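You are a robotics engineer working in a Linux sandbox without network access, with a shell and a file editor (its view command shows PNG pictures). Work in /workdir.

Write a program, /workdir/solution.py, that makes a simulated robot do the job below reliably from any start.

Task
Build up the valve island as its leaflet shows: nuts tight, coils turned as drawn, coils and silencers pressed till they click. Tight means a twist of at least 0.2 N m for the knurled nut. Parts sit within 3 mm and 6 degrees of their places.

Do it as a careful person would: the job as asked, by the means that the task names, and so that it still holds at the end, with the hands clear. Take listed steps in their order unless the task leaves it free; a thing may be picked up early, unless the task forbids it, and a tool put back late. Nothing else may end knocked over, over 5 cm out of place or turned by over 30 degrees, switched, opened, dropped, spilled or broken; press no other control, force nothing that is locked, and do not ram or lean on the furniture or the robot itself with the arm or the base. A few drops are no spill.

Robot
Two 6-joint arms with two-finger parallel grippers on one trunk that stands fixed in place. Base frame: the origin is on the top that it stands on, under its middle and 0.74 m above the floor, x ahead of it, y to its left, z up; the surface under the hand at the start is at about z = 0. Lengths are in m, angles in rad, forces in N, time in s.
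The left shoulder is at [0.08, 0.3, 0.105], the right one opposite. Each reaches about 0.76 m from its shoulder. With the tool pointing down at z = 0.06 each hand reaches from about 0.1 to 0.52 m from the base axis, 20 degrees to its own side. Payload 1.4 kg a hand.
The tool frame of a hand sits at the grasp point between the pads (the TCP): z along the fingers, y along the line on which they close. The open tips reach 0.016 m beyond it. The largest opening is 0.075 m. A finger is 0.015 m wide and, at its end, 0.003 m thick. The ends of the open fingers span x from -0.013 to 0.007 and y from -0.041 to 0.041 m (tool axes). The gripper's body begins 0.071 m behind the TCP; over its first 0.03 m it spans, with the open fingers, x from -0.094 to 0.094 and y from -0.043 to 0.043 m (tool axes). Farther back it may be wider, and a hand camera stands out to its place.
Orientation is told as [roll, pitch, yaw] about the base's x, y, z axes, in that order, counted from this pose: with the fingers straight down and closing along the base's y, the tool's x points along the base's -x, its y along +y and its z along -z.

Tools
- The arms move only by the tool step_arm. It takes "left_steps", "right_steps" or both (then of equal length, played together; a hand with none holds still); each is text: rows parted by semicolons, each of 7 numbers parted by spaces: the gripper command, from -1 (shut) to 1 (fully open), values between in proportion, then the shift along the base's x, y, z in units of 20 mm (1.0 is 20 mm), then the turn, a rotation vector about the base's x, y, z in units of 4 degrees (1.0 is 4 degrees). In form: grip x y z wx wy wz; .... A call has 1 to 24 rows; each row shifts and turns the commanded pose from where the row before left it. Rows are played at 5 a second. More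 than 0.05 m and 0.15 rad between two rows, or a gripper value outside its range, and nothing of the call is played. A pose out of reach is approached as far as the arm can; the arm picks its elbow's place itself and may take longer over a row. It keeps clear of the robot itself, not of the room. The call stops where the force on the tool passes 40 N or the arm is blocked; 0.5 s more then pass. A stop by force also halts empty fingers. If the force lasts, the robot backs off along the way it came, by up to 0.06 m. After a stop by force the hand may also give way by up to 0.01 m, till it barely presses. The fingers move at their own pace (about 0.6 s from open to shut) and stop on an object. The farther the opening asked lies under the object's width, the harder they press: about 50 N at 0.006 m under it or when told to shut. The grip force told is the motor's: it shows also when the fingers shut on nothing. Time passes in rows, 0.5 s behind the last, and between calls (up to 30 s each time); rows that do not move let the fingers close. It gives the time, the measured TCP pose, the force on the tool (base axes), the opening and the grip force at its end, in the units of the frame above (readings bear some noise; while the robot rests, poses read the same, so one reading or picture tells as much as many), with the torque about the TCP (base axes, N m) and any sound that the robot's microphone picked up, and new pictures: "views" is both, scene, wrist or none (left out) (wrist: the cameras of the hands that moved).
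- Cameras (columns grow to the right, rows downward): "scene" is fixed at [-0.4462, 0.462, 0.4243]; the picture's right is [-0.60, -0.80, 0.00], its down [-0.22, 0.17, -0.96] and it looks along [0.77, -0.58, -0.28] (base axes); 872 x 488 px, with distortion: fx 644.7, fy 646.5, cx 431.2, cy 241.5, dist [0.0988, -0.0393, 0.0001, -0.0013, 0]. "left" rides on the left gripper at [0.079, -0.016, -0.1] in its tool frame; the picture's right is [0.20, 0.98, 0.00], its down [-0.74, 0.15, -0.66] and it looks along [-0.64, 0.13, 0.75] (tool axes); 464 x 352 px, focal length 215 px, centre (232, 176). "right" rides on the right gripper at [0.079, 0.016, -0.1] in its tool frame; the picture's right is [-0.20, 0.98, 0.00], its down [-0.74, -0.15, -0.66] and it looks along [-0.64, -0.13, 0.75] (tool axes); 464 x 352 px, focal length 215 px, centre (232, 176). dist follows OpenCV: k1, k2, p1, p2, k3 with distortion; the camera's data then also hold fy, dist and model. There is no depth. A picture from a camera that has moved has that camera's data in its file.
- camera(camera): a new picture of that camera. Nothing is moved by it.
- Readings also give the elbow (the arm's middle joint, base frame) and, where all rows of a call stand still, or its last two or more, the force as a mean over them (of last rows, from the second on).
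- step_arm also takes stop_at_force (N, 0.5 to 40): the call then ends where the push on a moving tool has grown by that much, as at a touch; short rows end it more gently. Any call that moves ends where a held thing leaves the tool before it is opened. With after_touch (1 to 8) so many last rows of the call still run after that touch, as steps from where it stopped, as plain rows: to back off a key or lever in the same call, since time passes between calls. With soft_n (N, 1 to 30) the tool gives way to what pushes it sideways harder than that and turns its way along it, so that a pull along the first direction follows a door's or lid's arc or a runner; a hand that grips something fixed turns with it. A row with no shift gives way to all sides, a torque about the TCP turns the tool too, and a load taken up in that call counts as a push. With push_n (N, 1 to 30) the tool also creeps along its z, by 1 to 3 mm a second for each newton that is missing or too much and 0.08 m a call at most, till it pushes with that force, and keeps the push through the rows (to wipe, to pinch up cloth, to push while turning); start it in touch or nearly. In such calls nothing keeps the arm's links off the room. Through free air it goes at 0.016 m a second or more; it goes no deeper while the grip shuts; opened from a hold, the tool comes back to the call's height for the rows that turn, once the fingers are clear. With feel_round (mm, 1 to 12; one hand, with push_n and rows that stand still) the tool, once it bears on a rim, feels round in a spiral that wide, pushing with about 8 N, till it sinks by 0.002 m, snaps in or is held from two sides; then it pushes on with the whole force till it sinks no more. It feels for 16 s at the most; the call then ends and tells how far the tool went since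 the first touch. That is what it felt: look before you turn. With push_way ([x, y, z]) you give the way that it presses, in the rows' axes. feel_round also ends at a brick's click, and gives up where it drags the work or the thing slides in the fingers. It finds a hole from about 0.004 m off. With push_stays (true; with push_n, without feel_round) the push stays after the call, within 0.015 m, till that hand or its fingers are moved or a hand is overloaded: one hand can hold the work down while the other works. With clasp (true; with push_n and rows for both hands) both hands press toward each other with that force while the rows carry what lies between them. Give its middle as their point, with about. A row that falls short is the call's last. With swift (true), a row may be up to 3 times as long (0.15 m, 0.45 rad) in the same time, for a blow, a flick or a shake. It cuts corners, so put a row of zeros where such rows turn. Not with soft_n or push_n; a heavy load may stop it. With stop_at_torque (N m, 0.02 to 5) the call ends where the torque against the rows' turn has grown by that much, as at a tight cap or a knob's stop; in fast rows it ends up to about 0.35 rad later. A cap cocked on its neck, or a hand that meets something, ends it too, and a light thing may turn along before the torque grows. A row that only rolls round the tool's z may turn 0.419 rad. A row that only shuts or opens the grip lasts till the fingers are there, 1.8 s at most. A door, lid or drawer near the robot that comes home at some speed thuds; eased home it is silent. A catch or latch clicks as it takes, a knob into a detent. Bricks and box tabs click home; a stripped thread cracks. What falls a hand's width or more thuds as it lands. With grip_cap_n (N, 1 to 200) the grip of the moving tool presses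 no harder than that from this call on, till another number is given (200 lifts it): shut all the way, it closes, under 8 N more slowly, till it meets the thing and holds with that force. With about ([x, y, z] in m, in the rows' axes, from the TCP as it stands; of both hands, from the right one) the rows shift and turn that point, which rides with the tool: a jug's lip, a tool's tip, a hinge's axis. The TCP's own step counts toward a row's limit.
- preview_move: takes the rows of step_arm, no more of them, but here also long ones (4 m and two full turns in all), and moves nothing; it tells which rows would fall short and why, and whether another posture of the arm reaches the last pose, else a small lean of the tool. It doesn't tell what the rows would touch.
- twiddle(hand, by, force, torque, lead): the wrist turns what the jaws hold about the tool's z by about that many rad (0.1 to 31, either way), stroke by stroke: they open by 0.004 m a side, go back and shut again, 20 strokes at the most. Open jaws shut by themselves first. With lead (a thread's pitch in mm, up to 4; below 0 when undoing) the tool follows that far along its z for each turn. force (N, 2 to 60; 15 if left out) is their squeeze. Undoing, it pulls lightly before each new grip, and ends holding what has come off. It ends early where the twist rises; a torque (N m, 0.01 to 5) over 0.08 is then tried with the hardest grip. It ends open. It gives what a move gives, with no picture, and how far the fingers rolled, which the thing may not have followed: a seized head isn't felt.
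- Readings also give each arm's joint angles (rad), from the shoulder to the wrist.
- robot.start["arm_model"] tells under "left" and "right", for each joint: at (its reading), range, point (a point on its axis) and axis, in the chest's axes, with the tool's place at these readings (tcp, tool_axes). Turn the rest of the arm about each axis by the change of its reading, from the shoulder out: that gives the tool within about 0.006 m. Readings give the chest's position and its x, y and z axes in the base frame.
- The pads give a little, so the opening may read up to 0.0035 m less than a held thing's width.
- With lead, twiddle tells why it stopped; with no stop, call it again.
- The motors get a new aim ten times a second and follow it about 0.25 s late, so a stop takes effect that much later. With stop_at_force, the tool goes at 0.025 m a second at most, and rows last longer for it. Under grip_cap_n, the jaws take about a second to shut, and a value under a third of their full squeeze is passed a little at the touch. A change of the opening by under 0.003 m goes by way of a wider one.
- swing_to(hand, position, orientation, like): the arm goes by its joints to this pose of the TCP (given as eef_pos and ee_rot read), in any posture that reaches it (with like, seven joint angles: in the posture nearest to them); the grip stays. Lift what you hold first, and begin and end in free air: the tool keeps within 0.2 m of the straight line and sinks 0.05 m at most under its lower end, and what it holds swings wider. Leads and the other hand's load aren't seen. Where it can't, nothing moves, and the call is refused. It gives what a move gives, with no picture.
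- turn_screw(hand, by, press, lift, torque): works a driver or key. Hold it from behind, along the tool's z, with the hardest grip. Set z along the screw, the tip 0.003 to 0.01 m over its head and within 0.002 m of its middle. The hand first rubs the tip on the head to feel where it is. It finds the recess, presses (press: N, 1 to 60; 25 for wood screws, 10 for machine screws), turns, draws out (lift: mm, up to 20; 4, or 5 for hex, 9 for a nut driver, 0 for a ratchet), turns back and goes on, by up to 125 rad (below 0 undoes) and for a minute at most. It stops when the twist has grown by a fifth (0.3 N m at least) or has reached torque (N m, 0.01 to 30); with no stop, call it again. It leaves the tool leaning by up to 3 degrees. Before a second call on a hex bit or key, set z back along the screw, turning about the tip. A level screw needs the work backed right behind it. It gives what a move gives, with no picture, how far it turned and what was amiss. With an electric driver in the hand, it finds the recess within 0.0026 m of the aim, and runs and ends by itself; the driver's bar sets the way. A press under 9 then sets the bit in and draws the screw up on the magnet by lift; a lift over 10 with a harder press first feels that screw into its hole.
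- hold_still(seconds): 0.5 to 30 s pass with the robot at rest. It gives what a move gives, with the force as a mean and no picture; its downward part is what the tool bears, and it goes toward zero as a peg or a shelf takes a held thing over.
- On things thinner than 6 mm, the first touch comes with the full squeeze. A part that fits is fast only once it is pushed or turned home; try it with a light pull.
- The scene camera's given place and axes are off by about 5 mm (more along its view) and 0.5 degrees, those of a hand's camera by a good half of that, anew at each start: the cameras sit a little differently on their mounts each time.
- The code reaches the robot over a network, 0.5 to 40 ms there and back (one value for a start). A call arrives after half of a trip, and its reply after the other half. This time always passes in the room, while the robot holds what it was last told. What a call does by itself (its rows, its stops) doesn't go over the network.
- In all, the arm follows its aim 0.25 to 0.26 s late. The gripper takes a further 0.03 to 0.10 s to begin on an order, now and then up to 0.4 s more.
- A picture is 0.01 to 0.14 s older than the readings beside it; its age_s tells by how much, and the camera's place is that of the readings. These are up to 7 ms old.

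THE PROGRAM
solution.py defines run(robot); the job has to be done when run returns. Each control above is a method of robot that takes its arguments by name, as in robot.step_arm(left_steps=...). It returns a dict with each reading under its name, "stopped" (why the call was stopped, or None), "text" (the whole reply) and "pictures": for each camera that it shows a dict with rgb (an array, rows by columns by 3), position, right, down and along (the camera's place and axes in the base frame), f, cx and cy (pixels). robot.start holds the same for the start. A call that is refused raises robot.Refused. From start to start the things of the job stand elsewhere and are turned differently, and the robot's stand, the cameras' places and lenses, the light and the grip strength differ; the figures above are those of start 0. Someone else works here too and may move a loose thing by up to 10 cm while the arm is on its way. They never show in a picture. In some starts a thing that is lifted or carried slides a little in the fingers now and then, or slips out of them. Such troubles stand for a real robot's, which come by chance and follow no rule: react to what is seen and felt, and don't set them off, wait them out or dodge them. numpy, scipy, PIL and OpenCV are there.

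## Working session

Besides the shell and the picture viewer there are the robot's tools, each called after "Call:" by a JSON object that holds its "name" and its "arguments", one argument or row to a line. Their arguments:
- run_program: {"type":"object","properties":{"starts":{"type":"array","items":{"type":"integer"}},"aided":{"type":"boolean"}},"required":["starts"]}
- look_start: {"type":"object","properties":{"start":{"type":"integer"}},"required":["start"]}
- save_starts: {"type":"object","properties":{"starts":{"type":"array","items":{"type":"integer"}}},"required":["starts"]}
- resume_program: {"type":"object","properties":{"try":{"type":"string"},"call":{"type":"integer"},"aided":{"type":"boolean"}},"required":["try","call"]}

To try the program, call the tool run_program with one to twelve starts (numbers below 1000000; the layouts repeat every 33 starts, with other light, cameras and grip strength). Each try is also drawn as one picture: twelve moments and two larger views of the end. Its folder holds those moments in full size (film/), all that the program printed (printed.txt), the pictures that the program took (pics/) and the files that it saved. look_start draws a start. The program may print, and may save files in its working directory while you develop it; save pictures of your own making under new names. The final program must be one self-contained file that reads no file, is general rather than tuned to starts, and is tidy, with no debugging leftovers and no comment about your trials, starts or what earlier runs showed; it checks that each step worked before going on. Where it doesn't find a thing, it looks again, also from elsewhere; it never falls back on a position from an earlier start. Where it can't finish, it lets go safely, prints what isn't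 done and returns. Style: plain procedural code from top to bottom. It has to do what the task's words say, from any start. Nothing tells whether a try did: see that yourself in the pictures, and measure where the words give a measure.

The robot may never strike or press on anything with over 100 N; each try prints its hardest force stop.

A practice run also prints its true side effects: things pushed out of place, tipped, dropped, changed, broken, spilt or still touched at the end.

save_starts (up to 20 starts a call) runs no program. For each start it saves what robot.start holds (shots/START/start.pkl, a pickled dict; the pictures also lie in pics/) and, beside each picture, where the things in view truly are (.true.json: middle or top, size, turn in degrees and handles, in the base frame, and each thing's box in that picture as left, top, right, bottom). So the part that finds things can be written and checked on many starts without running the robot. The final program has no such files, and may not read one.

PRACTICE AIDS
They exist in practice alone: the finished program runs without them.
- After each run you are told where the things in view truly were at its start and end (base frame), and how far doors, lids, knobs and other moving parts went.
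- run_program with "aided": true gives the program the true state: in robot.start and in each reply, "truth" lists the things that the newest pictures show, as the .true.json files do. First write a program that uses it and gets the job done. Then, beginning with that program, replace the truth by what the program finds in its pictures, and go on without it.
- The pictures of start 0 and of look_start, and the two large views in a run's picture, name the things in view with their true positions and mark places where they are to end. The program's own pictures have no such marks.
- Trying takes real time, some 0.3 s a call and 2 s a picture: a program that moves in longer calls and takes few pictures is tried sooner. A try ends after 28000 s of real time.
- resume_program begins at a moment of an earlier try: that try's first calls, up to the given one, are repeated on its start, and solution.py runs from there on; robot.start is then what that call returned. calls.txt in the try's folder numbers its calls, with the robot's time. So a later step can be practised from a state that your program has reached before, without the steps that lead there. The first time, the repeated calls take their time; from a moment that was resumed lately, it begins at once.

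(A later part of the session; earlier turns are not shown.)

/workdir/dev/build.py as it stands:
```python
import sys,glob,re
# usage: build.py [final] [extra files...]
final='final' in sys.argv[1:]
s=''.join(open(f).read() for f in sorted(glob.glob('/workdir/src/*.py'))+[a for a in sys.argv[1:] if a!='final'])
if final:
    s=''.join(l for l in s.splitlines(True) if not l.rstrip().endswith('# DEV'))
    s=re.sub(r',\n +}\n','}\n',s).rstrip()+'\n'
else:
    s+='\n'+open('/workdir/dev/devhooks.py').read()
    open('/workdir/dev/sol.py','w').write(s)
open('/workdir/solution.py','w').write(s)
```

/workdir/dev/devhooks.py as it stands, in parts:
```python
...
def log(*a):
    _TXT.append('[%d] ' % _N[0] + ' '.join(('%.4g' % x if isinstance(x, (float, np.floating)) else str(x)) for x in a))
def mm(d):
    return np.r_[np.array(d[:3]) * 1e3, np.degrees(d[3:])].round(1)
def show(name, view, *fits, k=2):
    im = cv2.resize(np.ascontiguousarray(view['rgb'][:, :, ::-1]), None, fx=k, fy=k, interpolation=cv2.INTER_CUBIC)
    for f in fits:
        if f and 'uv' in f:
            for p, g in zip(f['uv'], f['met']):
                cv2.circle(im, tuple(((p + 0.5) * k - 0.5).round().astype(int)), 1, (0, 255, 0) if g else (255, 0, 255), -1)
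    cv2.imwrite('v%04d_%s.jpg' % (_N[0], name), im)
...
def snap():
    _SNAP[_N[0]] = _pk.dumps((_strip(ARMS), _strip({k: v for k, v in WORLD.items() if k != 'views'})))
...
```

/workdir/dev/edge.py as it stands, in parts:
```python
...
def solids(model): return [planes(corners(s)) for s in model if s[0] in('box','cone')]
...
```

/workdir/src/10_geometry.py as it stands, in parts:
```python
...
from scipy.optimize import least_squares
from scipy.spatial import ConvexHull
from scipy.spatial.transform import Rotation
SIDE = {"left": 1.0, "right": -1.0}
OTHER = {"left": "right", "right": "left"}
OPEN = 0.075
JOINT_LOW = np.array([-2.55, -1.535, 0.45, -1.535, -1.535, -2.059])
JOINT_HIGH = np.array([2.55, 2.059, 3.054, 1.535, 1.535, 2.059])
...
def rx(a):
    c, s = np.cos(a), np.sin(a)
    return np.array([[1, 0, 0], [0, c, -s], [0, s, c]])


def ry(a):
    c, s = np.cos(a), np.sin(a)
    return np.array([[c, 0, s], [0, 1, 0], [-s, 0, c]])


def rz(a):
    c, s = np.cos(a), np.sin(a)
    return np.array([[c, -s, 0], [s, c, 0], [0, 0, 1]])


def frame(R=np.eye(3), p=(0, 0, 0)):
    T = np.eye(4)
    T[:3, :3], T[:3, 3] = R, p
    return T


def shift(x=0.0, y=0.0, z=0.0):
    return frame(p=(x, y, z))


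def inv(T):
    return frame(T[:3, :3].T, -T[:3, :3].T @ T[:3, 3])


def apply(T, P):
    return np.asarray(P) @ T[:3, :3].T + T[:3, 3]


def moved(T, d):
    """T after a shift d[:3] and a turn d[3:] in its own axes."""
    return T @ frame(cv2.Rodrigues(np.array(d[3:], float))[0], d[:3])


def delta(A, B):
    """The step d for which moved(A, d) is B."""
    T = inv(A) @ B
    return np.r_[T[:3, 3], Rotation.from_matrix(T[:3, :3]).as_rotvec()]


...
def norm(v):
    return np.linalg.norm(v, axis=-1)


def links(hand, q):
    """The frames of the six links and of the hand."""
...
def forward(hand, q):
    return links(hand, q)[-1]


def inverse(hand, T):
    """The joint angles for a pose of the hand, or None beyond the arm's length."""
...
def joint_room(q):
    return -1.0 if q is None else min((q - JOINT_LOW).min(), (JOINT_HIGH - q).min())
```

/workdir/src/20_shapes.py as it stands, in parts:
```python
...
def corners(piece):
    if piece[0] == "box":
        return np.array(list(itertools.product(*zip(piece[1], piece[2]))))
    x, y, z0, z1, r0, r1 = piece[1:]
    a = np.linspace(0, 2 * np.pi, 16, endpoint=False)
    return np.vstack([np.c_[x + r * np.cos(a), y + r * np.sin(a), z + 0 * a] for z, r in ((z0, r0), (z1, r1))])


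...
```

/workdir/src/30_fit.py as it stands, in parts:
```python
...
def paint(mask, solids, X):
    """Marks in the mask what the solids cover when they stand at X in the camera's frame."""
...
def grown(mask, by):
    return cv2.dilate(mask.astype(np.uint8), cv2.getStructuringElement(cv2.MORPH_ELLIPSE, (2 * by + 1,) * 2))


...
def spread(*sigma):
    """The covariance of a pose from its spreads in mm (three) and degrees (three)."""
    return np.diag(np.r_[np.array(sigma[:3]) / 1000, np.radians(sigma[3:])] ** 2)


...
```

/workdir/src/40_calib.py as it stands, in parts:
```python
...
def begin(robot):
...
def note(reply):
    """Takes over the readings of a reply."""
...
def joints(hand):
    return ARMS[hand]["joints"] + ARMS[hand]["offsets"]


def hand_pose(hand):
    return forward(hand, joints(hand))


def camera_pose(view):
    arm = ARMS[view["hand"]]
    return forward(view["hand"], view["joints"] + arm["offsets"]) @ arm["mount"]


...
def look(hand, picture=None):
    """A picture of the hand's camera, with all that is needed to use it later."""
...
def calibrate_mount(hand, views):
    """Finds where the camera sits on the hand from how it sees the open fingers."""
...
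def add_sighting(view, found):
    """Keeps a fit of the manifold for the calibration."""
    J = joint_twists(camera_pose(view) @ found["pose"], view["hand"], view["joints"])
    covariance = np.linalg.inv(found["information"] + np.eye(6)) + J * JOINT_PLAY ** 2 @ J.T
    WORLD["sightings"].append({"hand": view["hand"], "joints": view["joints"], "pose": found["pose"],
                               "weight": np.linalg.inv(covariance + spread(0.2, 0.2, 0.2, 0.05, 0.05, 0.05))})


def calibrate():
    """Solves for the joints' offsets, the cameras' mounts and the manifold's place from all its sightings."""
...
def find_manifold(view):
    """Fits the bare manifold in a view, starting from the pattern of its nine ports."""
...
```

View /workdir/pics/m1.png

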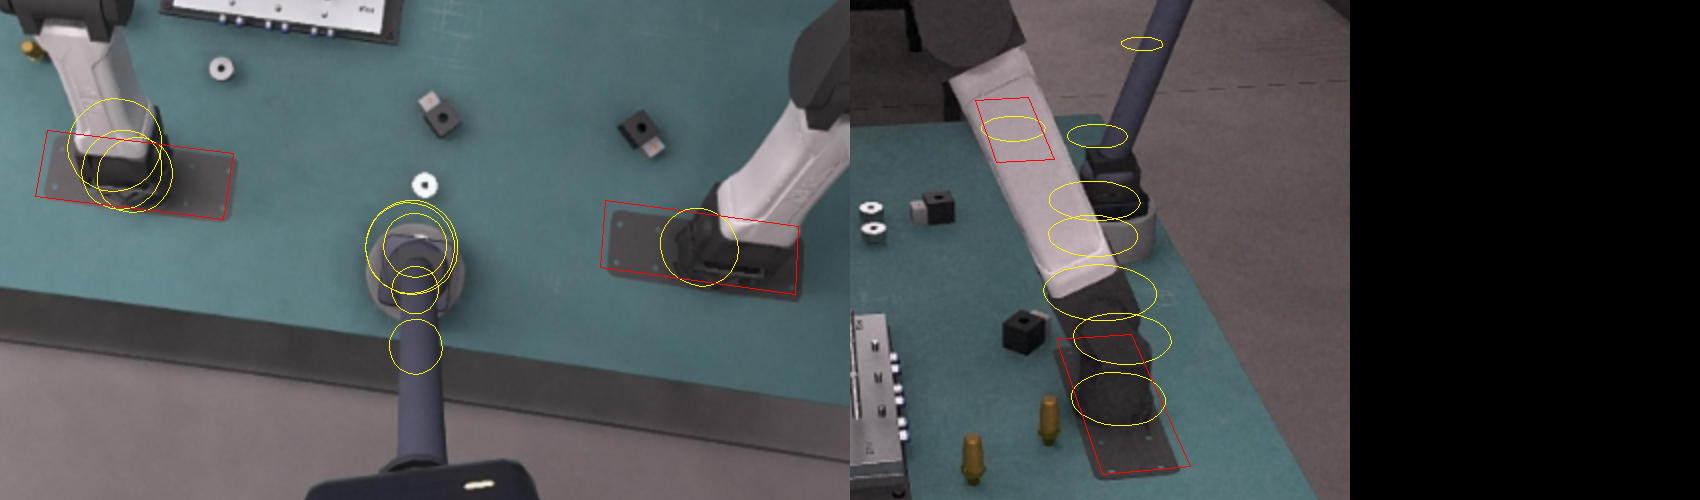

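```bash
cd /workdir && cat > src/50_motion.py <<'E'
# ---------------------------------------------------------------- room to move

def beads(a, b, radius, spacing):
    """Balls in a row from a to b (mm), as rows of x, y, z and radius in m."""
    n = int(norm(np.subtract(b, a)) / spacing) + 2
    return np.c_[np.linspace(a, b, n), np.full(n, radius)] / 1000


def placed(T, balls):
    return np.c_[apply(T, balls[:, :3]), balls[:, 3]]


POLE = np.vstack([beads((0, 0, 0), (0, 0, 25), 52, 25), beads((0, 0, 60), (-5, 0, 85), 40, 25),
                  beads((-10, 0, 110), (-200, 0, 600), 21, 25)])
UPPER_ARM = np.vstack([beads((0, 0, 0), (0, 0, 45), 44, 25), beads((0, 0, 70), (0, 0, 190), 34, 25),
                       beads((0, 0, 215), (0, 0, 264), 46, 25)])
FOREARM = beads((45, 0, 55), (245, 0, 60), 35, 25)
WRIST = beads((45, 0, -30), (50, 0, -74), 38, 50)


def hand_balls(hand, width):
    """Balls that cover the hand, its camera and its fingers."""
    half, s = max(43, width * 500 + 25) - 4, SIDE[hand]
    rail = [(-3, -half, 66), (48, -half, 66), (90, -half, 73), (90, half, 73), (48, half, 66), (-3, half, 66)]
    rows = [beads(a, b, 4, 16) for a, b in zip(rail, rail[1:] + rail[:1])]
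    rows += [beads((44, 0, 115), (44, 0, 190), 35, 40), beads((-86, -17 * s, 108), (-84, -17 * s, 110), 19, 9),
             beads((-65, -14 * s, 118), (0, 0, 145), 11, 25)]
    for side in (-1, 1):
        y = side * (width * 500 + np.array([1, 2, 6.5, 23, 16]))
        rows += [beads(a, b, 1, 6) for a, b in (
            ((-6, y[1], -15), (11, y[1], -15)), ((-6, y[1], -15), (-6, y[2], 13)), ((-6, y[2], 13), (-6, y[3], 52)),
            ((11, y[1], -15), (31, y[2], 13)), ((31, y[2], 13), (48, y[4], 34)), ((48, y[4], 34), (72, y[3], 62)),
            ((11, y[0], -13), (72, y[0], 62)))]
    return np.vstack(rows)


def part_balls(kind):
    """Balls along the edges of a part."""
    rows = []
    for P in SHAPES[kind]["solids"]:
        if len(P) == 8:
            rows += [beads(P[i] * 1000, P[i | bit] * 1000, 0, 8) for i in range(8) for bit in (1, 2, 4) if not i & bit]
        else:
            rows.append(np.c_[P[::2], np.zeros(len(P) // 2)])
    return np.vstack(rows)


def arm_balls(hand, frames):
    """Balls that cover the arm's foot and its two long links."""
    foot = beads((60, 300 * SIDE[hand], 0), (60, 300 * SIDE[hand], 60), 38, 30)
    return foot, np.vstack([placed(frames[1], UPPER_ARM), placed(frames[2], FOREARM)])


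def things(but=()):
    """What stands on the table, as pairs of pose and solids."""
    out = [(part["pose"], SHAPES[part["kind"]]["solids"]) for part in WORLD["parts"]
           if part["state"] != "held" and not any(part is other for other in but)]
    if WORLD["manifold"] is not None:
        out.append((WORLD["manifold"], SHAPES["manifold"]["solids"] + [corners(box(-60, -46, -64, 64, -22, -6))]))
    return out + WORLD["clutter"]


def room(hand, width=None, held=None, but=()):
    """Gathers what clearance() needs: the moving balls and all that they must keep off."""
    arm, other = ARMS[hand], OTHER[hand]
    tool = hand_balls(hand, arm["width"] if width is None else width)
    held = held or arm["held"]
    if held:
        tool = np.vstack([tool, placed(held["in_hand"], part_balls(held["kind"]))])
    boxes = [(inv(T), P.min(0), P.max(0)) for T, solids in things(but) for P in solids]
    boxes += [(shift(-0.06, -0.3 * s), (-0.036, -0.1, 0), (0.036, 0.1, 0.003)) for s in SIDE.values()]
    into, low, high = (np.array(column) for column in zip(*boxes))
    frames = links(other, joints(other))
    fixed = np.vstack([POLE, *arm_balls(other, frames), placed(frames[3], WRIST),
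                       placed(frames[6], hand_balls(other, OPEN))]) + (0, 0, 0, 0.004)
    return {"hand": hand, "tool": tool, "fixed": fixed, "turn": into[:, :3, :3].transpose(0, 2, 1),
            "offset": (into[:, :3, 3] - (low + high) / 2)[:, None], "half": (high - low)[:, None] / 2}


def ball_gap(A, B):
    return (cdist(A[:, :3], B[:, :3]) - A[:, 3:] - B[:, 3]).min()


def clearance(space, q, table=True):
    """The least distance of the arm at these joint angles from anything else."""
    frames = links(space["hand"], q)
    tool = np.vstack([placed(frames[6], space["tool"]), placed(frames[3], WRIST)])
    foot, arm = arm_balls(space["hand"], frames)
    balls = np.vstack([tool, arm[5:]])
    beyond = np.abs(balls[:, :3] @ space["turn"] + space["offset"]) - space["half"]
    gaps = norm(beyond.clip(0)) + beyond.max(2).clip(None, 0) - balls[:, 3]
    return min(gaps.min(), ball_gap(balls, space["fixed"]), ball_gap(tool, np.vstack([foot, arm[:-4]])),
               (tool[:, 2] - tool[:, 3]).min() if table else 1.0)


def between(a, b, step):
    """Joint angles on the way from a to b, with the wrist's joints allowed longer steps."""
    return np.linspace(a, b, int(norm((b - a) * (1, 1, 1, 0.7, 0.6, 0.5)) / step) + 2)[1:]


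def route(space, start, goal, margin):
    """Joint angles through which the arm gets from start to goal with room to spare, or None."""
    ends = [(q, clearance(space, q)) for q in (start, goal)]

    def free(q):
        return clearance(space, q) > min([margin] + [gap - 0.002 + 0.03 * norm(q - end) for end, gap in ends])

    def open_way(a, b):
        way = between(a, b, 0.035)
        return all(free(q) for q in way[2::5]) and all(free(q) for q in way)

    if open_way(start, goal):
        return [goal]
    chance = np.random.default_rng(0)
    trees = [[(start, [])], [(goal, [goal])]]
    for attempt in range(300):
        share = (0.5, 0.0, 1.0)[attempt % 3] if attempt < 12 else chance.uniform()
        q = start + share * (goal - start)
        lift = 0.08 * (attempt // 3 + 1) if attempt < 12 else chance.uniform(0, 0.4)
        q = q + lift * np.array([0, -0.6, -0.4, 0.6, 0, 0]) + chance.normal(0, 0.3 * (attempt >= 12), 6)
        q = q.clip(JOINT_LOW + 0.12, JOINT_HIGH - 0.12)
        if not free(q):
            continue
        ways = [next((way for node, way in sorted(tree, key=lambda n: norm(n[0] - q))[:3] if open_way(node, q)), None)
                for tree in trees]
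        if None not in ways:
            return ways[0] + [q] + ways[1][::-1]
        for tree, way in zip(trees, ways):
            if way is not None:
                tree.append((q, way + [q]))
    return None


# ---------------------------------------------------------------- moving

def play(hand, aims, **options):
    """Sends the hand through these poses (as the motors read them); gives the last reply."""
    arm, reply = ARMS[hand], None
    for first in range(0, len(aims), 24):
        rows = []
        for aim in aims[first:first + 24]:
            step = (aim[:3, 3] - arm["aim"][:3, 3]) / 0.02
            turn = Rotation.from_matrix(aim[:3, :3] @ arm["aim"][:3, :3].T).as_rotvec() / np.radians(4)
            rows.append(" ".join("%.4f" % v for v in (2 * arm["grip"] / OPEN - 1, *step, *turn)))
            arm["aim"] = aim
        reply = note(WORLD["robot"].step_arm(**{hand + "_steps": "; ".join(rows)}, **options))
        log('play', hand, len(rows), options, 'lag', mm(delta(arm['aim'], arm['read'])), 'F', arm['force'], 'T', arm['torque'], 'w', arm['width'], reply[hand + '_grasp_force'])  # DEV
        if reply["stopped"]:
            arm["aim"] = arm["read"]
            break
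    return reply


def as_read(hand, T):
    """The pose that the motors read when the hand truly is at T."""
    q = inverse(hand, T)
    if q is None:
        return T @ inv(hand_pose(hand)) @ ARMS[hand]["read"]
    return forward(hand, q - ARMS[hand]["offsets"])


def reach(hand, T, spare=0.02):
    """The joint angles for the pose T if the arm can take them, else None."""
    q = inverse(hand, T)
    return q if q is not None and min(joint_room(q) + 0.02, joint_room(q - ARMS[hand]["offsets"])) > spare else None


def glide(hand, T, stride=0.02, **options):
    """Moves the hand straight to T."""
    start, goal = ARMS[hand]["aim"], as_read(hand, T)
    d = delta(start, goal)
    n = int(max(norm(d[:3]) / stride, norm(d[3:]) / 0.12)) + 1
    return play(hand, [moved(start, d * (k + 1) / n) for k in range(n)], **options)


def travel(hand, goal, margin=0.02):
    """Takes the arm to these joint angles round all that is in the way; tells whether it got there."""
    arm, start = ARMS[hand], joints(hand)
    space = room(hand)
    stops = route(space, start, goal, margin) or route(space, start, goal, margin / 3)
    if stops is None:
        log('no route', hand, start, goal)  # DEV
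        return False
    way = np.vstack([between(a, b, 0.06) for a, b in zip([start] + stops, stops)])
    reply = play(hand, [forward(hand, q - arm["offsets"]) for q in way])
    return not reply["stopped"] and np.abs(joints(hand) - goal).max() < 0.06


def grip(hand, width, **options):
    ARMS[hand]["grip"] = min(max(width, 0.0), OPEN)
    return play(hand, [ARMS[hand]["aim"]], **options)


E
sed -i 's/^from scipy.spatial import ConvexHull/from scipy.spatial import ConvexHull\nfrom scipy.spatial.distance import cdist/' src/10_geometry.py
cat > dev/expbase.py <<'E'
def cal_views(h,P,n,rng):
    out=[];space=room(h)
    for _ in range(20000):
        R=rz(rng.uniform(-np.pi,np.pi))@rx(rng.normal(0,0.15))@ry(rng.normal(0,0.2))
        uv=np.array([rng.uniform(190,270),rng.uniform(70,120)])
        ray=R@MOUNTS[h][:3,:3]@np.append((uv-CENTRE)/FOCAL,1);ray/=norm(ray)
        T=frame(R,P-ray*rng.uniform(.16,.26)-R@MOUNTS[h][:3,3]);q=reach(h,T,.08)
        if q is None or T[2,3]<.11 or T[0,3]>0.36 or clearance(space,q)<0.03: continue
        out.append(q)
        if len(out)==n: break
    return sorted(out,key=lambda q:q[5])
def truth_pose(t):
    k=t['name'].split()[-1]
    return frame(rz(np.radians(t['yaw']+90)),t['centre'][:2]+[0])@shift(-0.008 if k=='coil' else 0)
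def park(h): return travel(h,np.array([SIDE[h]*0.9,0.1,1.35,1.4,0,0]))
def setup(robot,hands):
    begin(robot)
    tr=robot.start['truth']
    st=[t for t in tr if t['name']=='silencer stand'][0]['centre']
    M0=WORLD['M0']=WORLD['manifold']=shift(st[0]-0.075,st[1]-0.225,0.032)
    rng=np.random.default_rng(0)
    for h in hands:
        V=[look(h,robot.start['pictures'][h])]
        park(OTHER[h])
        for q in cal_views(h,M0[:3,3],8,rng):
            travel(h,q,0.03);V.append(look(h))
        calibrate_mount(h,V)
        for v in V:
            f=find_manifold(v)
            if f: add_sighting(v,f)
    calibrate()
    log('M',mm(delta(M0,WORLD['manifold'])),[np.degrees(a['offsets']) for a in ARMS.values()],np.round([s['misfit'] for s in WORLD['sightings']],1))
    for t in tr:
        k=t['name'].split()[-1]
        if k in SHAPES: WORLD['parts'].append(dict(kind=k,colour=t['name'].split()[0],pose=WORLD['manifold']@inv(M0)@truth_pose(t),state='loose'))
def cover(view,but=(),held=True):
    C=inv(camera_pose(view));m=np.zeros(SIZE,np.uint8);arm=ARMS[view['hand']]
    for p in WORLD['parts']:
        if p['state']=='placed' and not any(p is b for b in but): paint(m,SHAPES[p['kind']]['solids'],C@p['pose'])
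    if held and arm['held']: paint(m,SHAPES[arm['held']['kind']]['solids'],inv(arm['mount'])@arm['held']['in_hand'])
    return grown(m,3)|view['mask']
def pick(h,part,G,width):
    k=part['kind'];yaw=0.01 if k in('nut','silencer') else 5
    travel(h,reach(h,shift(z=0.06)@part['pose']@G))
    for z in (0.03,0):
        v=look(h);C=camera_pose(v)
        f=fit(v['image'],v['mask'],SHAPES[k],inv(C)@part['pose'],spread(10,10,1,.4,.4,yaw),(10,8,5,3,2,2))
        d=delta(part['pose'],C@f['pose']);log('part',k,mm(d),f['score'],f['seen']);show('pick',v,f)
        part['pose']=moved(part['pose'],d*[1,1,0,0,0,1])
        ARMS[h]['grip']=width
        glide(h,shift(z=z)@part['pose']@G)
    grip(h,0)
    part['in_hand']=inv(hand_pose(h))@part['pose'];part['state']='held';ARMS[h]['held']=part
    log('in hand by kin',mm(delta(inv(G),part['in_hand'])))
    part['in_hand'][1,3]=0
    inhand(h,look(h),G)
    glide(h,shift(z=0.06)@part['pose']@G)
    inhand(h,look(h),G)
def inhand(h,v,G):
    arm=ARMS[h];part=arm['held'];k=part['kind']
    f=fit(v['image'],v['mask'],SHAPES[k],inv(arm['mount'])@part['in_hand'],spread(2,1,2,.5,3,.01 if k in('nut','silencer') else .5),(6,4,3,2,2))
    part['in_hand']=arm['mount']@f['pose']
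    log('in hand',mm(delta(inv(G),part['in_hand'])),f['score'],f['seen'],'sd',mm(np.sqrt(np.diag(np.linalg.inv(f['information']+np.eye(6))))))
    return f
def observe(h,G,goal,name):
    v=look(h);f=inhand(h,v,G);C=camera_pose(v);M=WORLD['manifold']
    m=fit(v['image'],cover(v),SHAPES['manifold'],inv(C)@M,spread(1.5,1.5,1.5,.5,.5,.5),(5,3,2,2))
    rel=inv(m['pose'])@f['pose']
    log(name,'manifold vs kin',mm(delta(M,C@m['pose'])),m['score'],m['count'],'PART vs goal',mm(delta(goal,rel)));show(name,v,f,m)
    return rel
def align(h,G,goal,n=5):
    M=WORLD['manifold'];arm=ARMS[h]
    for i in range(n):
        rel=observe(h,G,goal,'align');d=delta(goal,rel)
        if norm(d[:2])<0.0004 and norm(d[3:])<0.01 or i==n-1: break
        K=arm['held']['in_hand']
        play(h,[arm['aim']@K@moved(np.eye(4),-d*(1 if i==0 else .7))@inv(K)])
def tr(robot,name):
    log('TRUTH',[(t['name'],(np.array(t['centre'])-WORLD['M0'][:3,3]).round(3).tolist(),t['yaw'],t['tilt'],t['foot_top_z']) for t in robot.truth if t['name'].endswith(name) and abs(t['centre'][0]-WORLD['M0'][0,3])<.07 and abs(t['centre'][1]-WORLD['M0'][1,3])<.13])
def near(kind,x,y): return min((p for p in WORLD['parts'] if p['kind']==kind and p['state']=='loose'),key=lambda p:norm(p['pose'][:2,3]-(x,y)))
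E
cat > dev/exp3.py <<'E'
def run(robot):
    h='left';setup(robot,[h]);M=WORLD['manifold'];arm=ARMS[h]
    part=[p for p in WORLD['parts'] if p['colour']=='blue'][0]
    G=shift(-0.012,0,0.024)
    pick(h,part,G,0.05)
    seat=shift(0,0.05,0)
    travel(h,reach(h,M@seat@shift(z=0.055)@G))
    glide(h,M@seat@shift(z=0.044)@inv(part['in_hand']))
    align(h,G,seat@shift(z=0.044))
    for i in range(12):
        r=play(h,[arm['aim']@shift(z=-0.002),arm['aim']@shift(z=-0.004)])
        observe(h,G,seat,'down');tr(robot,'valve')
        if arm['force'][2]>15: break
    grip(h,0.04);look(h);tr(robot,'valve')
    glide(h,hand_pose(h)@shift(z=0.05));look(h);tr(robot,'valve')
E
python3 dev/build.py dev/expbase.py dev/exp3.py
```

```text
(no output)
```

Call:
{"name": "run_program", "arguments": {
  "starts": [9],
  "aided": true
}}

```text
start 9: the program ran to its end; ended at 58 s after 61 calls; force stops 0; side effects: none; picture: runs/005_start9/film.png
truly, at the start (base frame, m): blue valve middle [0.267, 0.205, 0.026], turned -99.0 degrees; yellow valve middle [0.195, 0.296, 0.026], turned 73.0 degrees; red valve middle [0.394, 0.347, 0.026], turned 171.0 degrees; knurled nut middle [0.379, -0.11, 0.008], turned -50.0 degrees; solenoid coil middle [0.401, -0.181, 0.013], turned -57.0 degrees; knurled nut middle [0.232, -0.239, 0.008], turned -76.0 degrees; solenoid coil middle [0.173, -0.199, 0.013], turned 64.0 degrees; solenoid coil middle [0.191, -0.413, 0.013], turned -109.0 degrees; silencer middle [0.175, 0.041, 0.022], turned 65.0 degrees; silencer middle [0.476, 0.231, 0.022], turned -29.0 degrees; silencer stand middle [0.365, 0.205, 0.009], turned -90.0 degrees; leaflet middle [0.591, -0.126, 0.133], turned -97.0 degrees; notebook middle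 [0.64, 0.45, 0.007], turned -82.0 degrees
truly, at the end (base frame, m): blue valve middle [0.29, 0.03, 0.058], turned -89.0 degrees; yellow valve middle [0.195, 0.296, 0.026], turned 73.0 degrees; red valve middle [0.394, 0.347, 0.026], turned 171.0 degrees; knurled nut middle [0.379, -0.11, 0.008], turned -50.0 degrees; solenoid coil middle [0.401, -0.181, 0.013], turned -57.0 degrees; knurled nut middle [0.232, -0.239, 0.008], turned -76.0 degrees; solenoid coil middle [0.173, -0.199, 0.013], turned 64.0 degrees; solenoid coil middle [0.191, -0.413, 0.013], turned -109.0 degrees; silencer middle [0.175, 0.041, 0.022], turned 65.0 degrees; silencer middle [0.476, 0.231, 0.022], turned -29.0 degrees; silencer stand middle [0.365, 0.205, 0.009], turned -90.0 degrees; leaflet middle [0.591, -0.126, 0.133], turned -97.0 degrees
```

```bash
cd /workdir && sed 's/  */ /g' runs/005_start9/log.txt | grep -v TRUTH | cut -c1-190 | sed -n '8,90p'; grep TRUTH runs/005_start9/log.txt | tail -3
```

```text
[14] play left 9 {} lag [ 0.5 -1.8 -0.5 0.1 -0.3 -0.3] F [ 1.2 -1.4 0.8] T [-0.01 -0.02 0. ] w 0.075 0
[16] play left 6 {} lag [-1. 0.7 -0.7 0.1 0.2 0. ] F [ 3.1 -2.9 1.5] T [ 0. 0. -0.02] w 0.075 0
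[17] mount left 0.9952 [ 2.48 -1.8 -4.77 -1.06 0.89 0.2 ] [0.04 0.06 0.03 0.41 0.22 0.28]
[17] M [17.7 -4.9 -0. 0. 0. -0.8] [array([ 0.02, 0.13, -0.31, -4.03, -0.59, 4.47]), array([0., 0., 0., 0., 0., 0.])] [4.1 9.7 3.4 0.7 0.9 5.3 0.6 3.9]
[18] play left 17 {} lag [-0.2 -0.5 -0.9 0. 0.2 0. ] F [-1.6 0.6 -0.4] T [-0.01 -0.01 0.04] w 0.075 0.1
[19] part valve [-3.1 1.1 -0.9 0.4 0.1 -0.5] 0.9621 1
[20] play left 2 {} lag [ 0.4 -1.3 -0. -0. 0.1 0.1] F [ 0. -0.2 0.9] T [0.01 0. 0.01] w 0.05 0
[21] part valve [ 0.6 -1.1 -1.2 0.2 0. 0. ] 0.9702 1
[22] play left 2 {} lag [ 0.3 -0.3 -0.2 -0.1 0.1 0.1] F [-0.5 -0.8 1.1] T [0. 0.05 0.04] w 0.05 0
[23] play left 1 {} lag [ 0.2 -0.4 -0.6 -0.1 0.2 0.1] F [-0.3 0.6 0. ] T [-0.03 -0.02 0. ] w 0.0278 52.9
[23] in hand by kin [ 0. 0.4 0.8 0. -0.2 -0.1]
[24] in hand [ 0.1 -0.3 -0.5 0.2 -0. -0.2] 0.9535 0.6466 sd [0.3 0.2 0.3 0.4 0.3 0.2]
[25] play left 3 {} lag [ 0.5 -0.2 -2.5 -0.1 0.1 0.1] F [ 0.3 0. -2.5] T [ 0.01 -0.01 0. ] w 0.0278 53.2
[26] in hand [ 0.1 -0.3 -0.7 0.2 0.1 -0.2] 0.9419 0.6466 sd [0.3 0.2 0.3 0.4 0.3 0.2]
[27] play left 19 {} lag [ 1.6 0.3 0.2 0.1 -0.2 -0. ] F [ 0.4 -0.3 -0.4] T [0.04 0.06 0. ] w 0.0278 53
[28] play left 1 {} lag [ 1.5 -0. 0.1 0.3 -0.1 -0.2] F [ 0.7 -0.8 -1. ] T [0.02 0.03 0.05] w 0.0278 53.2
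[29] in hand [ 0.2 -0.2 -0.7 0.3 0. -0.1] 0.9419 0.6466 sd [0.3 0.2 0.3 0.3 0.3 0.2]
[29] align manifold vs kin [-1.6 0.3 -0.1 0.2 0.1 -0.1] 0.7243 612 PART vs goal [ 3.2 -0.1 -0.1 0.2 -0.2 -0.1]
[30] play left 1 {} lag [ 1.6 0.2 -1.5 0.7 -0.1 -0.4] F [ 2.2 -1.4 -1.2] T [ 0.02 0.01 -0.02] w 0.0278 53.1
[31] in hand [ 0.2 -0.2 -0.8 0.3 0. -0.1] 0.9244 0.6466 sd [0.3 0.2 0.3 0.4 0.3 0.2]
[31] align manifold vs kin [-2.9 -0.6 -0. 0.3 0.1 -0.3] 0.7419 621 PART vs goal [ 1. 1.5 -1.7 0.3 -0.1 0.1]
[32] play left 1 {} lag [ 1.4 0.2 -1.2 0.4 -0.2 0. ] F [-0.5 0.1 -1.8] T [ 0.03 0.04 -0.01] w 0.0278 52.9
[33] in hand [ 0.2 -0.2 -0.8 0.3 0. -0.1] 0.936 0.6466 sd [0.3 0.2 0.3 0.4 0.3 0.2]
[33] align manifold vs kin [-2.8 -0.2 -0.1 0.2 0.1 -0.3] 0.7437 624 PART vs goal [ 0.1 0. 0.1 -0.1 -0.1 0.4]
[34] play left 2 {} lag [ 1.1 0.3 -0.5 0.3 0.1 0.1] F [ 1.3 -1.8 -0.8] T [0.05 0.05 0.02] w 0.0278 53.4
[35] in hand [ 0.2 -0.2 -0.7 0.3 0. -0.1] 0.9651 0.6466 sd [0.3 0.2 0.3 0.3 0.3 0.2]
[35] down manifold vs kin [-2.3 -0.2 -0.5 0.2 0.2 -0.2] 0.7368 616 PART vs goal [-0.9 0.2 41.1 -0.1 0.1 0.3]
[36] play left 2 {} lag [ 1.9 -0.1 -0.9 0.3 -0.2 -0. ] F [ 1.2 -1. 0.1] T [0.04 0.07 0. ] w 0.0278 53
[37] in hand [ 0.2 -0.2 -0.7 0.3 0.1 -0.1] 0.9477 0.6466 sd [0.3 0.2 0.3 0.4 0.3 0.2]
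[37] down manifold vs kin [-2.9 -0.2 -0.2 0.2 0.1 -0.3] 0.7634 639 PART vs goal [ 0.3 0. 36.4 -0.2 -0.1 0.3]
[38] play left 2 {} lag [ 2.6 0.5 -1.1 0.2 -0.4 0.1] F [ 2.1 -1.8 -1.6] T [ 0.02 0.02 -0.03] w 0.0278 53.4
[39] in hand [ 0.2 -0.2 -0.8 0.4 0.1 -0.1] 0.9302 0.6466 sd [0.3 0.2 0.3 0.3 0.3 0.2]
[39] down manifold vs kin [-2.2 0.4 -0.1 0.2 0.1 -0.2] 0.735 613 PART vs goal [ 0.3 0. 32.1 -0.3 -0.2 0.3]
[40] play left 2 {} lag [ 2.5 -0.1 -0.7 0.1 -0.5 0.2] F [ 2.4 -1.4 0.2] T [0.01 0.03 0.01] w 0.0278 52.7
[41] in hand [ 0.2 -0.2 -0.7 0.4 0.1 -0.1] 0.8953 0.6466 sd [0.3 0.2 0.3 0.4 0.3 0.2]
[41] down manifold vs kin [-2.4 -0.1 0. 0.2 0.1 -0.1] 0.7323 610 PART vs goal [ 0.3 0. 28.6 -0.4 -0.3 0.3]
[42] play left 2 {} lag [ 3. -0.1 -0.9 0.1 -0.5 0.2] F [ 1.2 -0.7 -0.6] T [0.08 0.05 0.03] w 0.0278 52.8
[43] in hand [ 0.2 -0.2 -0.7 0.3 0.1 -0.1] 0.9244 0.6466 sd [0.3 0.2 0.3 0.4 0.3 0.2]
[43] down manifold vs kin [-2.1 0.1 -0.5 0.2 0.2 -0.1] 0.7337 609 PART vs goal [ 0.3 0. 24.9 -0.4 -0.4 0.3]
[44] play left 2 {} lag [ 2.4 -0.7 -0.8 -0. -0.5 0.1] F [ 1. -0.6 -1.1] T [0.03 0.02 0. ] w 0.0278 53
[45] in hand [ 0.2 -0.2 -0.8 0.3 0.1 -0.1] 0.9186 0.6466 sd [0.3 0.2 0.3 0.4 0.3 0.2]
[45] down manifold vs kin [-2.9 -0.3 -0.8 0.3 -0. -0.2] 0.7826 655 PART vs goal [ 0.3 0. 21.2 -0.6 -0.2 0.3]
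[46] play left 2 {} lag [ 2.6 -1.1 0.2 -0. -0.5 0.1] F [ 0.6 0.8 -0.9] T [ 0.05 0.03 -0.01] w 0.0278 53.1
[47] in hand [ 0.2 -0.2 -0.8 0.3 0.1 -0.1] 0.936 0.6466 sd [0.3 0.2 0.3 0.4 0.3 0.2]
[47] down manifold vs kin [-2.5 -0.8 -0.7 0.5 0. -0.4] 0.7116 597 PART vs goal [-0.3 0.2 18. -0.8 -0.3 0.5]
[48] play left 2 {} lag [ 2.8 -0.9 -0.5 -0. -0.6 0.1] F [ 1.7 -2. 0. ] T [0.02 0.03 0.01] w 0.0278 53.5
[49] in hand [ 0.2 -0.2 -0.9 0.3 0. -0.1] 0.8895 0.6466 sd [0.3 0.2 0.3 0.4 0.3 0.2]
[49] down manifold vs kin [-2.2 -0.5 -0.6 0.8 -0. -0.5] 0.6785 572 PART vs goal [-0.5 0.4 12.9 -1.1 -0.3 0.7]
[50] play left 2 {} lag [ 3.1 -0.9 -0.3 -0. -0.6 0.1] F [ 1.4 -0.7 1. ] T [0.04 0.07 0.01] w 0.0278 52.7
[51] in hand [ 0.2 -0.2 -0.8 0.3 0.1 -0.1] 0.8895 0.6466 sd [0.3 0.2 0.3 0.4 0.3 0.2]
[51] down manifold vs kin [-2.2 -0.3 -0.8 0.8 0.1 -0.6] 0.6841 576 PART vs goal [-0.6 0.3 9.3 -1.1 -0.4 0.7]
[52] play left 2 {} lag [ 3.5 -1. 0.2 -0.1 -0.8 0.1] F [ 1.7 -0.7 -0.4] T [0.06 0.07 0.01] w 0.0278 53
[53] in hand [ 0.2 -0.2 -0.9 0.3 0. -0.1] 0.907 0.6466 sd [0.3 0.2 0.3 0.4 0.3 0.2]
[53] down manifold vs kin [-2.2 -0.5 -0.8 0.6 -0. -0.5] 0.7018 593 PART vs goal [-0.2 0.4 6. -1. -0.4 0.6]
[54] play left 2 {} lag [ 3.3 -1.4 -0.2 -0.1 -0.8 0.1] F [ 1.6 -0.5 -1.3] T [0.01 0.06 0.02] w 0.0278 52.8
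[55] in hand [ 0.3 -0.2 -0.9 0.3 0. -0.1] 0.8895 0.6466 sd [0.3 0.2 0.3 0.4 0.3 0.2]
[55] down manifold vs kin [-1.7 -0.7 -1.4 1. -0. -0.3] 0.5511 464 PART vs goal [-1. 0.4 1.9 -1.4 -0.4 0.5]
[56] play left 2 {} lag [ 3.8 -1.2 1.5 -0.3 -0.8 0. ] F [ 4.6 -3.8 4.8] T [ 0.16 0.16 -0.03] w 0.0278 53.4
[57] in hand [ 0.2 -0.2 -0.8 0.3 0.1 -0.1] 0.8953 0.6466 sd [0.3 0.2 0.3 0.4 0.3 0.2]
[57] down manifold vs kin [-2. -0.5 -1.3 0.9 -0.1 -0.6] 0.641 541 PART vs goal [-0.5 0.3 -0.3 -1.5 -0.3 0.7]
[58] play left 1 {} lag [ 2.5 -0.7 0.6 0.1 -0.2 0. ] F [-0.8 0.6 -0.6] T [-0.01 -0.06 -0.04] w 0.0398 0
[60] play left 3 {} lag [ 0.1 0.2 -1.1 0.2 0.2 0. ] F [-2.1 2.9 -1.8] T [-0.02 -0.02 -0.01] w 0.0398 0.1
[61] real s 45.79 cpu 3.434
[57] TRUTH [('blue valve', [0.0, 0.051, 0.026], -89.0, 1, [0.032, 0.085])]
[59] TRUTH [('blue valve', [0.0, 0.05, 0.026], -89.0, 0, [0.032, 0.084])]
[61] TRUTH [('blue valve', [0.0, 0.05, 0.026], -89.0, 0, [0.032, 0.084])]
```

```bash
cd /workdir
cat > dev/exp4.py <<'E'
def down(h,G,seat,name,fmax,step=0.003,n=14):
    arm=ARMS[h]
    for i in range(n):
        r=play(h,[arm['aim']@shift(z=-step)])
        observe(h,G,seat,'down')
        if arm['force'][2]>fmax or r['stopped']: break
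    tr(WORLD['robot'],name)
def run(robot):
    h='left';setup(robot,[h]);M=WORLD['manifold'];arm=ARMS[h]
    part=[p for p in WORLD['parts'] if p['colour']=='red'][0]
    G=shift(-0.012,0,0.024)
    pick(h,part,G,0.05)
    seat=shift(0,-0.05,0)
    travel(h,reach(h,M@seat@shift(z=0.055)@G))
    glide(h,M@seat@shift(z=0.044)@inv(part['in_hand']))
    align(h,G,seat@shift(z=0.044))
    play(h,[arm['aim']@shift(z=-0.004*i) for i in range(1,13)])
    grip(h,0.04);arm['held']=None;part.update(state='placed',pose=M@seat)
    glide(h,hand_pose(h)@shift(z=0.06));look(h);tr(robot,'valve')
    log('======== NUT')
    part=near('nut',0.187,0.233);G=shift(-0.002,0,0.0185);part['pose'][:3,:3]=np.eye(3)
    pick(h,part,G,0.05)
    seat=shift(-0.014,-0.05,0.028)
    travel(h,reach(h,M@seat@shift(z=0.035)@G))
    glide(h,M@seat@shift(z=0.016)@inv(part['in_hand']))
    align(h,G,seat@shift(z=0.016))
    down(h,G,seat,'nut',8)
    snap()
    for i in range(6):
        r=note(robot.twiddle(hand=h,by=6.3,lead=1.25,torque=0.3));arm['aim']=arm['read'];arm['grip']=arm['width']
        log('twiddle',r['clock'],arm['force'],arm['torque'],arm['width'],mm(delta(M@seat@G,hand_pose(h))));show('tw',look(h));tr(robot,'nut')
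        if r['stopped']: break
    grip(h,0.04);arm['held']=None;part.update(state='placed',pose=M@seat)
    glide(h,hand_pose(h)@shift(z=0.05));look(h);tr(robot,'nut')
    log('======== COIL')
    part=near('coil',0.169,0);G=shift(-0.002,0,0.024)
    pick(h,part,G,0.05)
    seat=shift(0.028,-0.05,0.028)
    travel(h,reach(h,M@seat@shift(z=0.04)@G))
    glide(h,M@seat@shift(z=0.028)@inv(part['in_hand']))
    align(h,G,seat@shift(z=0.028))
    down(h,G,seat,'coil',25,0.004)
    grip(h,0.04);arm['held']=None;part.update(state='placed',pose=M@seat)
    glide(h,hand_pose(h)@shift(z=0.04));look(h);tr(robot,'coil')
    log('======== SILENCER')
    part=near('silencer',0.178,0.43);G=shift(-0.002,0,0.036);part['pose'][:3,:3]=rz(0.8)
    pick(h,part,G,0.045)
    seat=shift(0,0.094,-0.012)
    travel(h,reach(h,M@seat@shift(z=0.04)@G))
    glide(h,M@seat@shift(z=0.016)@inv(part['in_hand']))
    align(h,G,seat@shift(z=0.016))
    down(h,G,seat,'silencer',25)
    grip(h,0.04);arm['held']=None;part.update(state='placed',pose=M@seat)
    glide(h,hand_pose(h)@shift(z=0.05));look(h);tr(robot,'silencer')
E
python3 dev/build.py dev/expbase.py dev/exp4.py
```

```text
(no output)
```

Call:
{"name": "run_program", "arguments": {
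  "starts": [1],
  "aided": true
}}

```text
start 1: the program ran to its end; ended at 272 s after 168 calls; force stops 1, the hardest at 52 N; side effects: none; picture: runs/006_start1/film.png
truly, at the start (base frame, m): yellow valve middle [0.266, 0.568, 0.026], turned 150.0 degrees; red valve middle [0.419, 0.245, 0.026], turned 163.0 degrees; knurled nut middle [0.387, 0.097, 0.008], turned 16.0 degrees; solenoid coil middle [0.169, -0.004, 0.013], turned -46.0 degrees; knurled nut middle [0.187, 0.233, 0.008], turned -105.0 degrees; solenoid coil middle [0.365, -0.003, 0.013], turned 61.0 degrees; knurled nut middle [0.091, 0.0, 0.008], turned -102.0 degrees; solenoid coil middle [0.175, -0.223, 0.013], turned 133.0 degrees; silencer middle [0.178, 0.432, 0.022], turned 28.0 degrees; silencer middle [0.427, 0.423, 0.022], turned 113.0 degrees; silencer stand middle [0.365, 0.405, 0.009], turned -90.0 degrees; leaflet middle [0.578, 0.142, 0.133], turned -89.0 degrees; notebook middle [0.64, 0.65, 0.007], turned -82.0 degrees
truly, at the end (base frame, m): blue valve middle [0.24, 0.388, 0.026], turned 172.0 degrees; yellow valve middle [0.266, 0.568, 0.026], turned 150.0 degrees; red valve middle [0.424, 0.335, 0.026], turned 162.0 degrees; knurled nut middle [0.387, 0.097, 0.008], turned 16.0 degrees; solenoid coil middle [0.322, 0.133, 0.045], turned -91.0 degrees; knurled nut middle [0.276, 0.13, 0.073], turned 123.0 degrees; solenoid coil middle [0.365, -0.003, 0.013], turned 61.0 degrees; knurled nut middle [0.091, 0.0, 0.008], turned -102.0 degrees; solenoid coil middle [0.175, -0.223, 0.013], turned 133.0 degrees; silencer middle [0.29, 0.274, 0.043], turned -18.0 degrees; silencer middle [0.427, 0.423, 0.022], turned 113.0 degrees; silencer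 stand middle [0.365, 0.405, 0.009], turned -90.0 degrees; leaflet middle [0.578, 0.142, 0.133], turned -89.0 degrees
```

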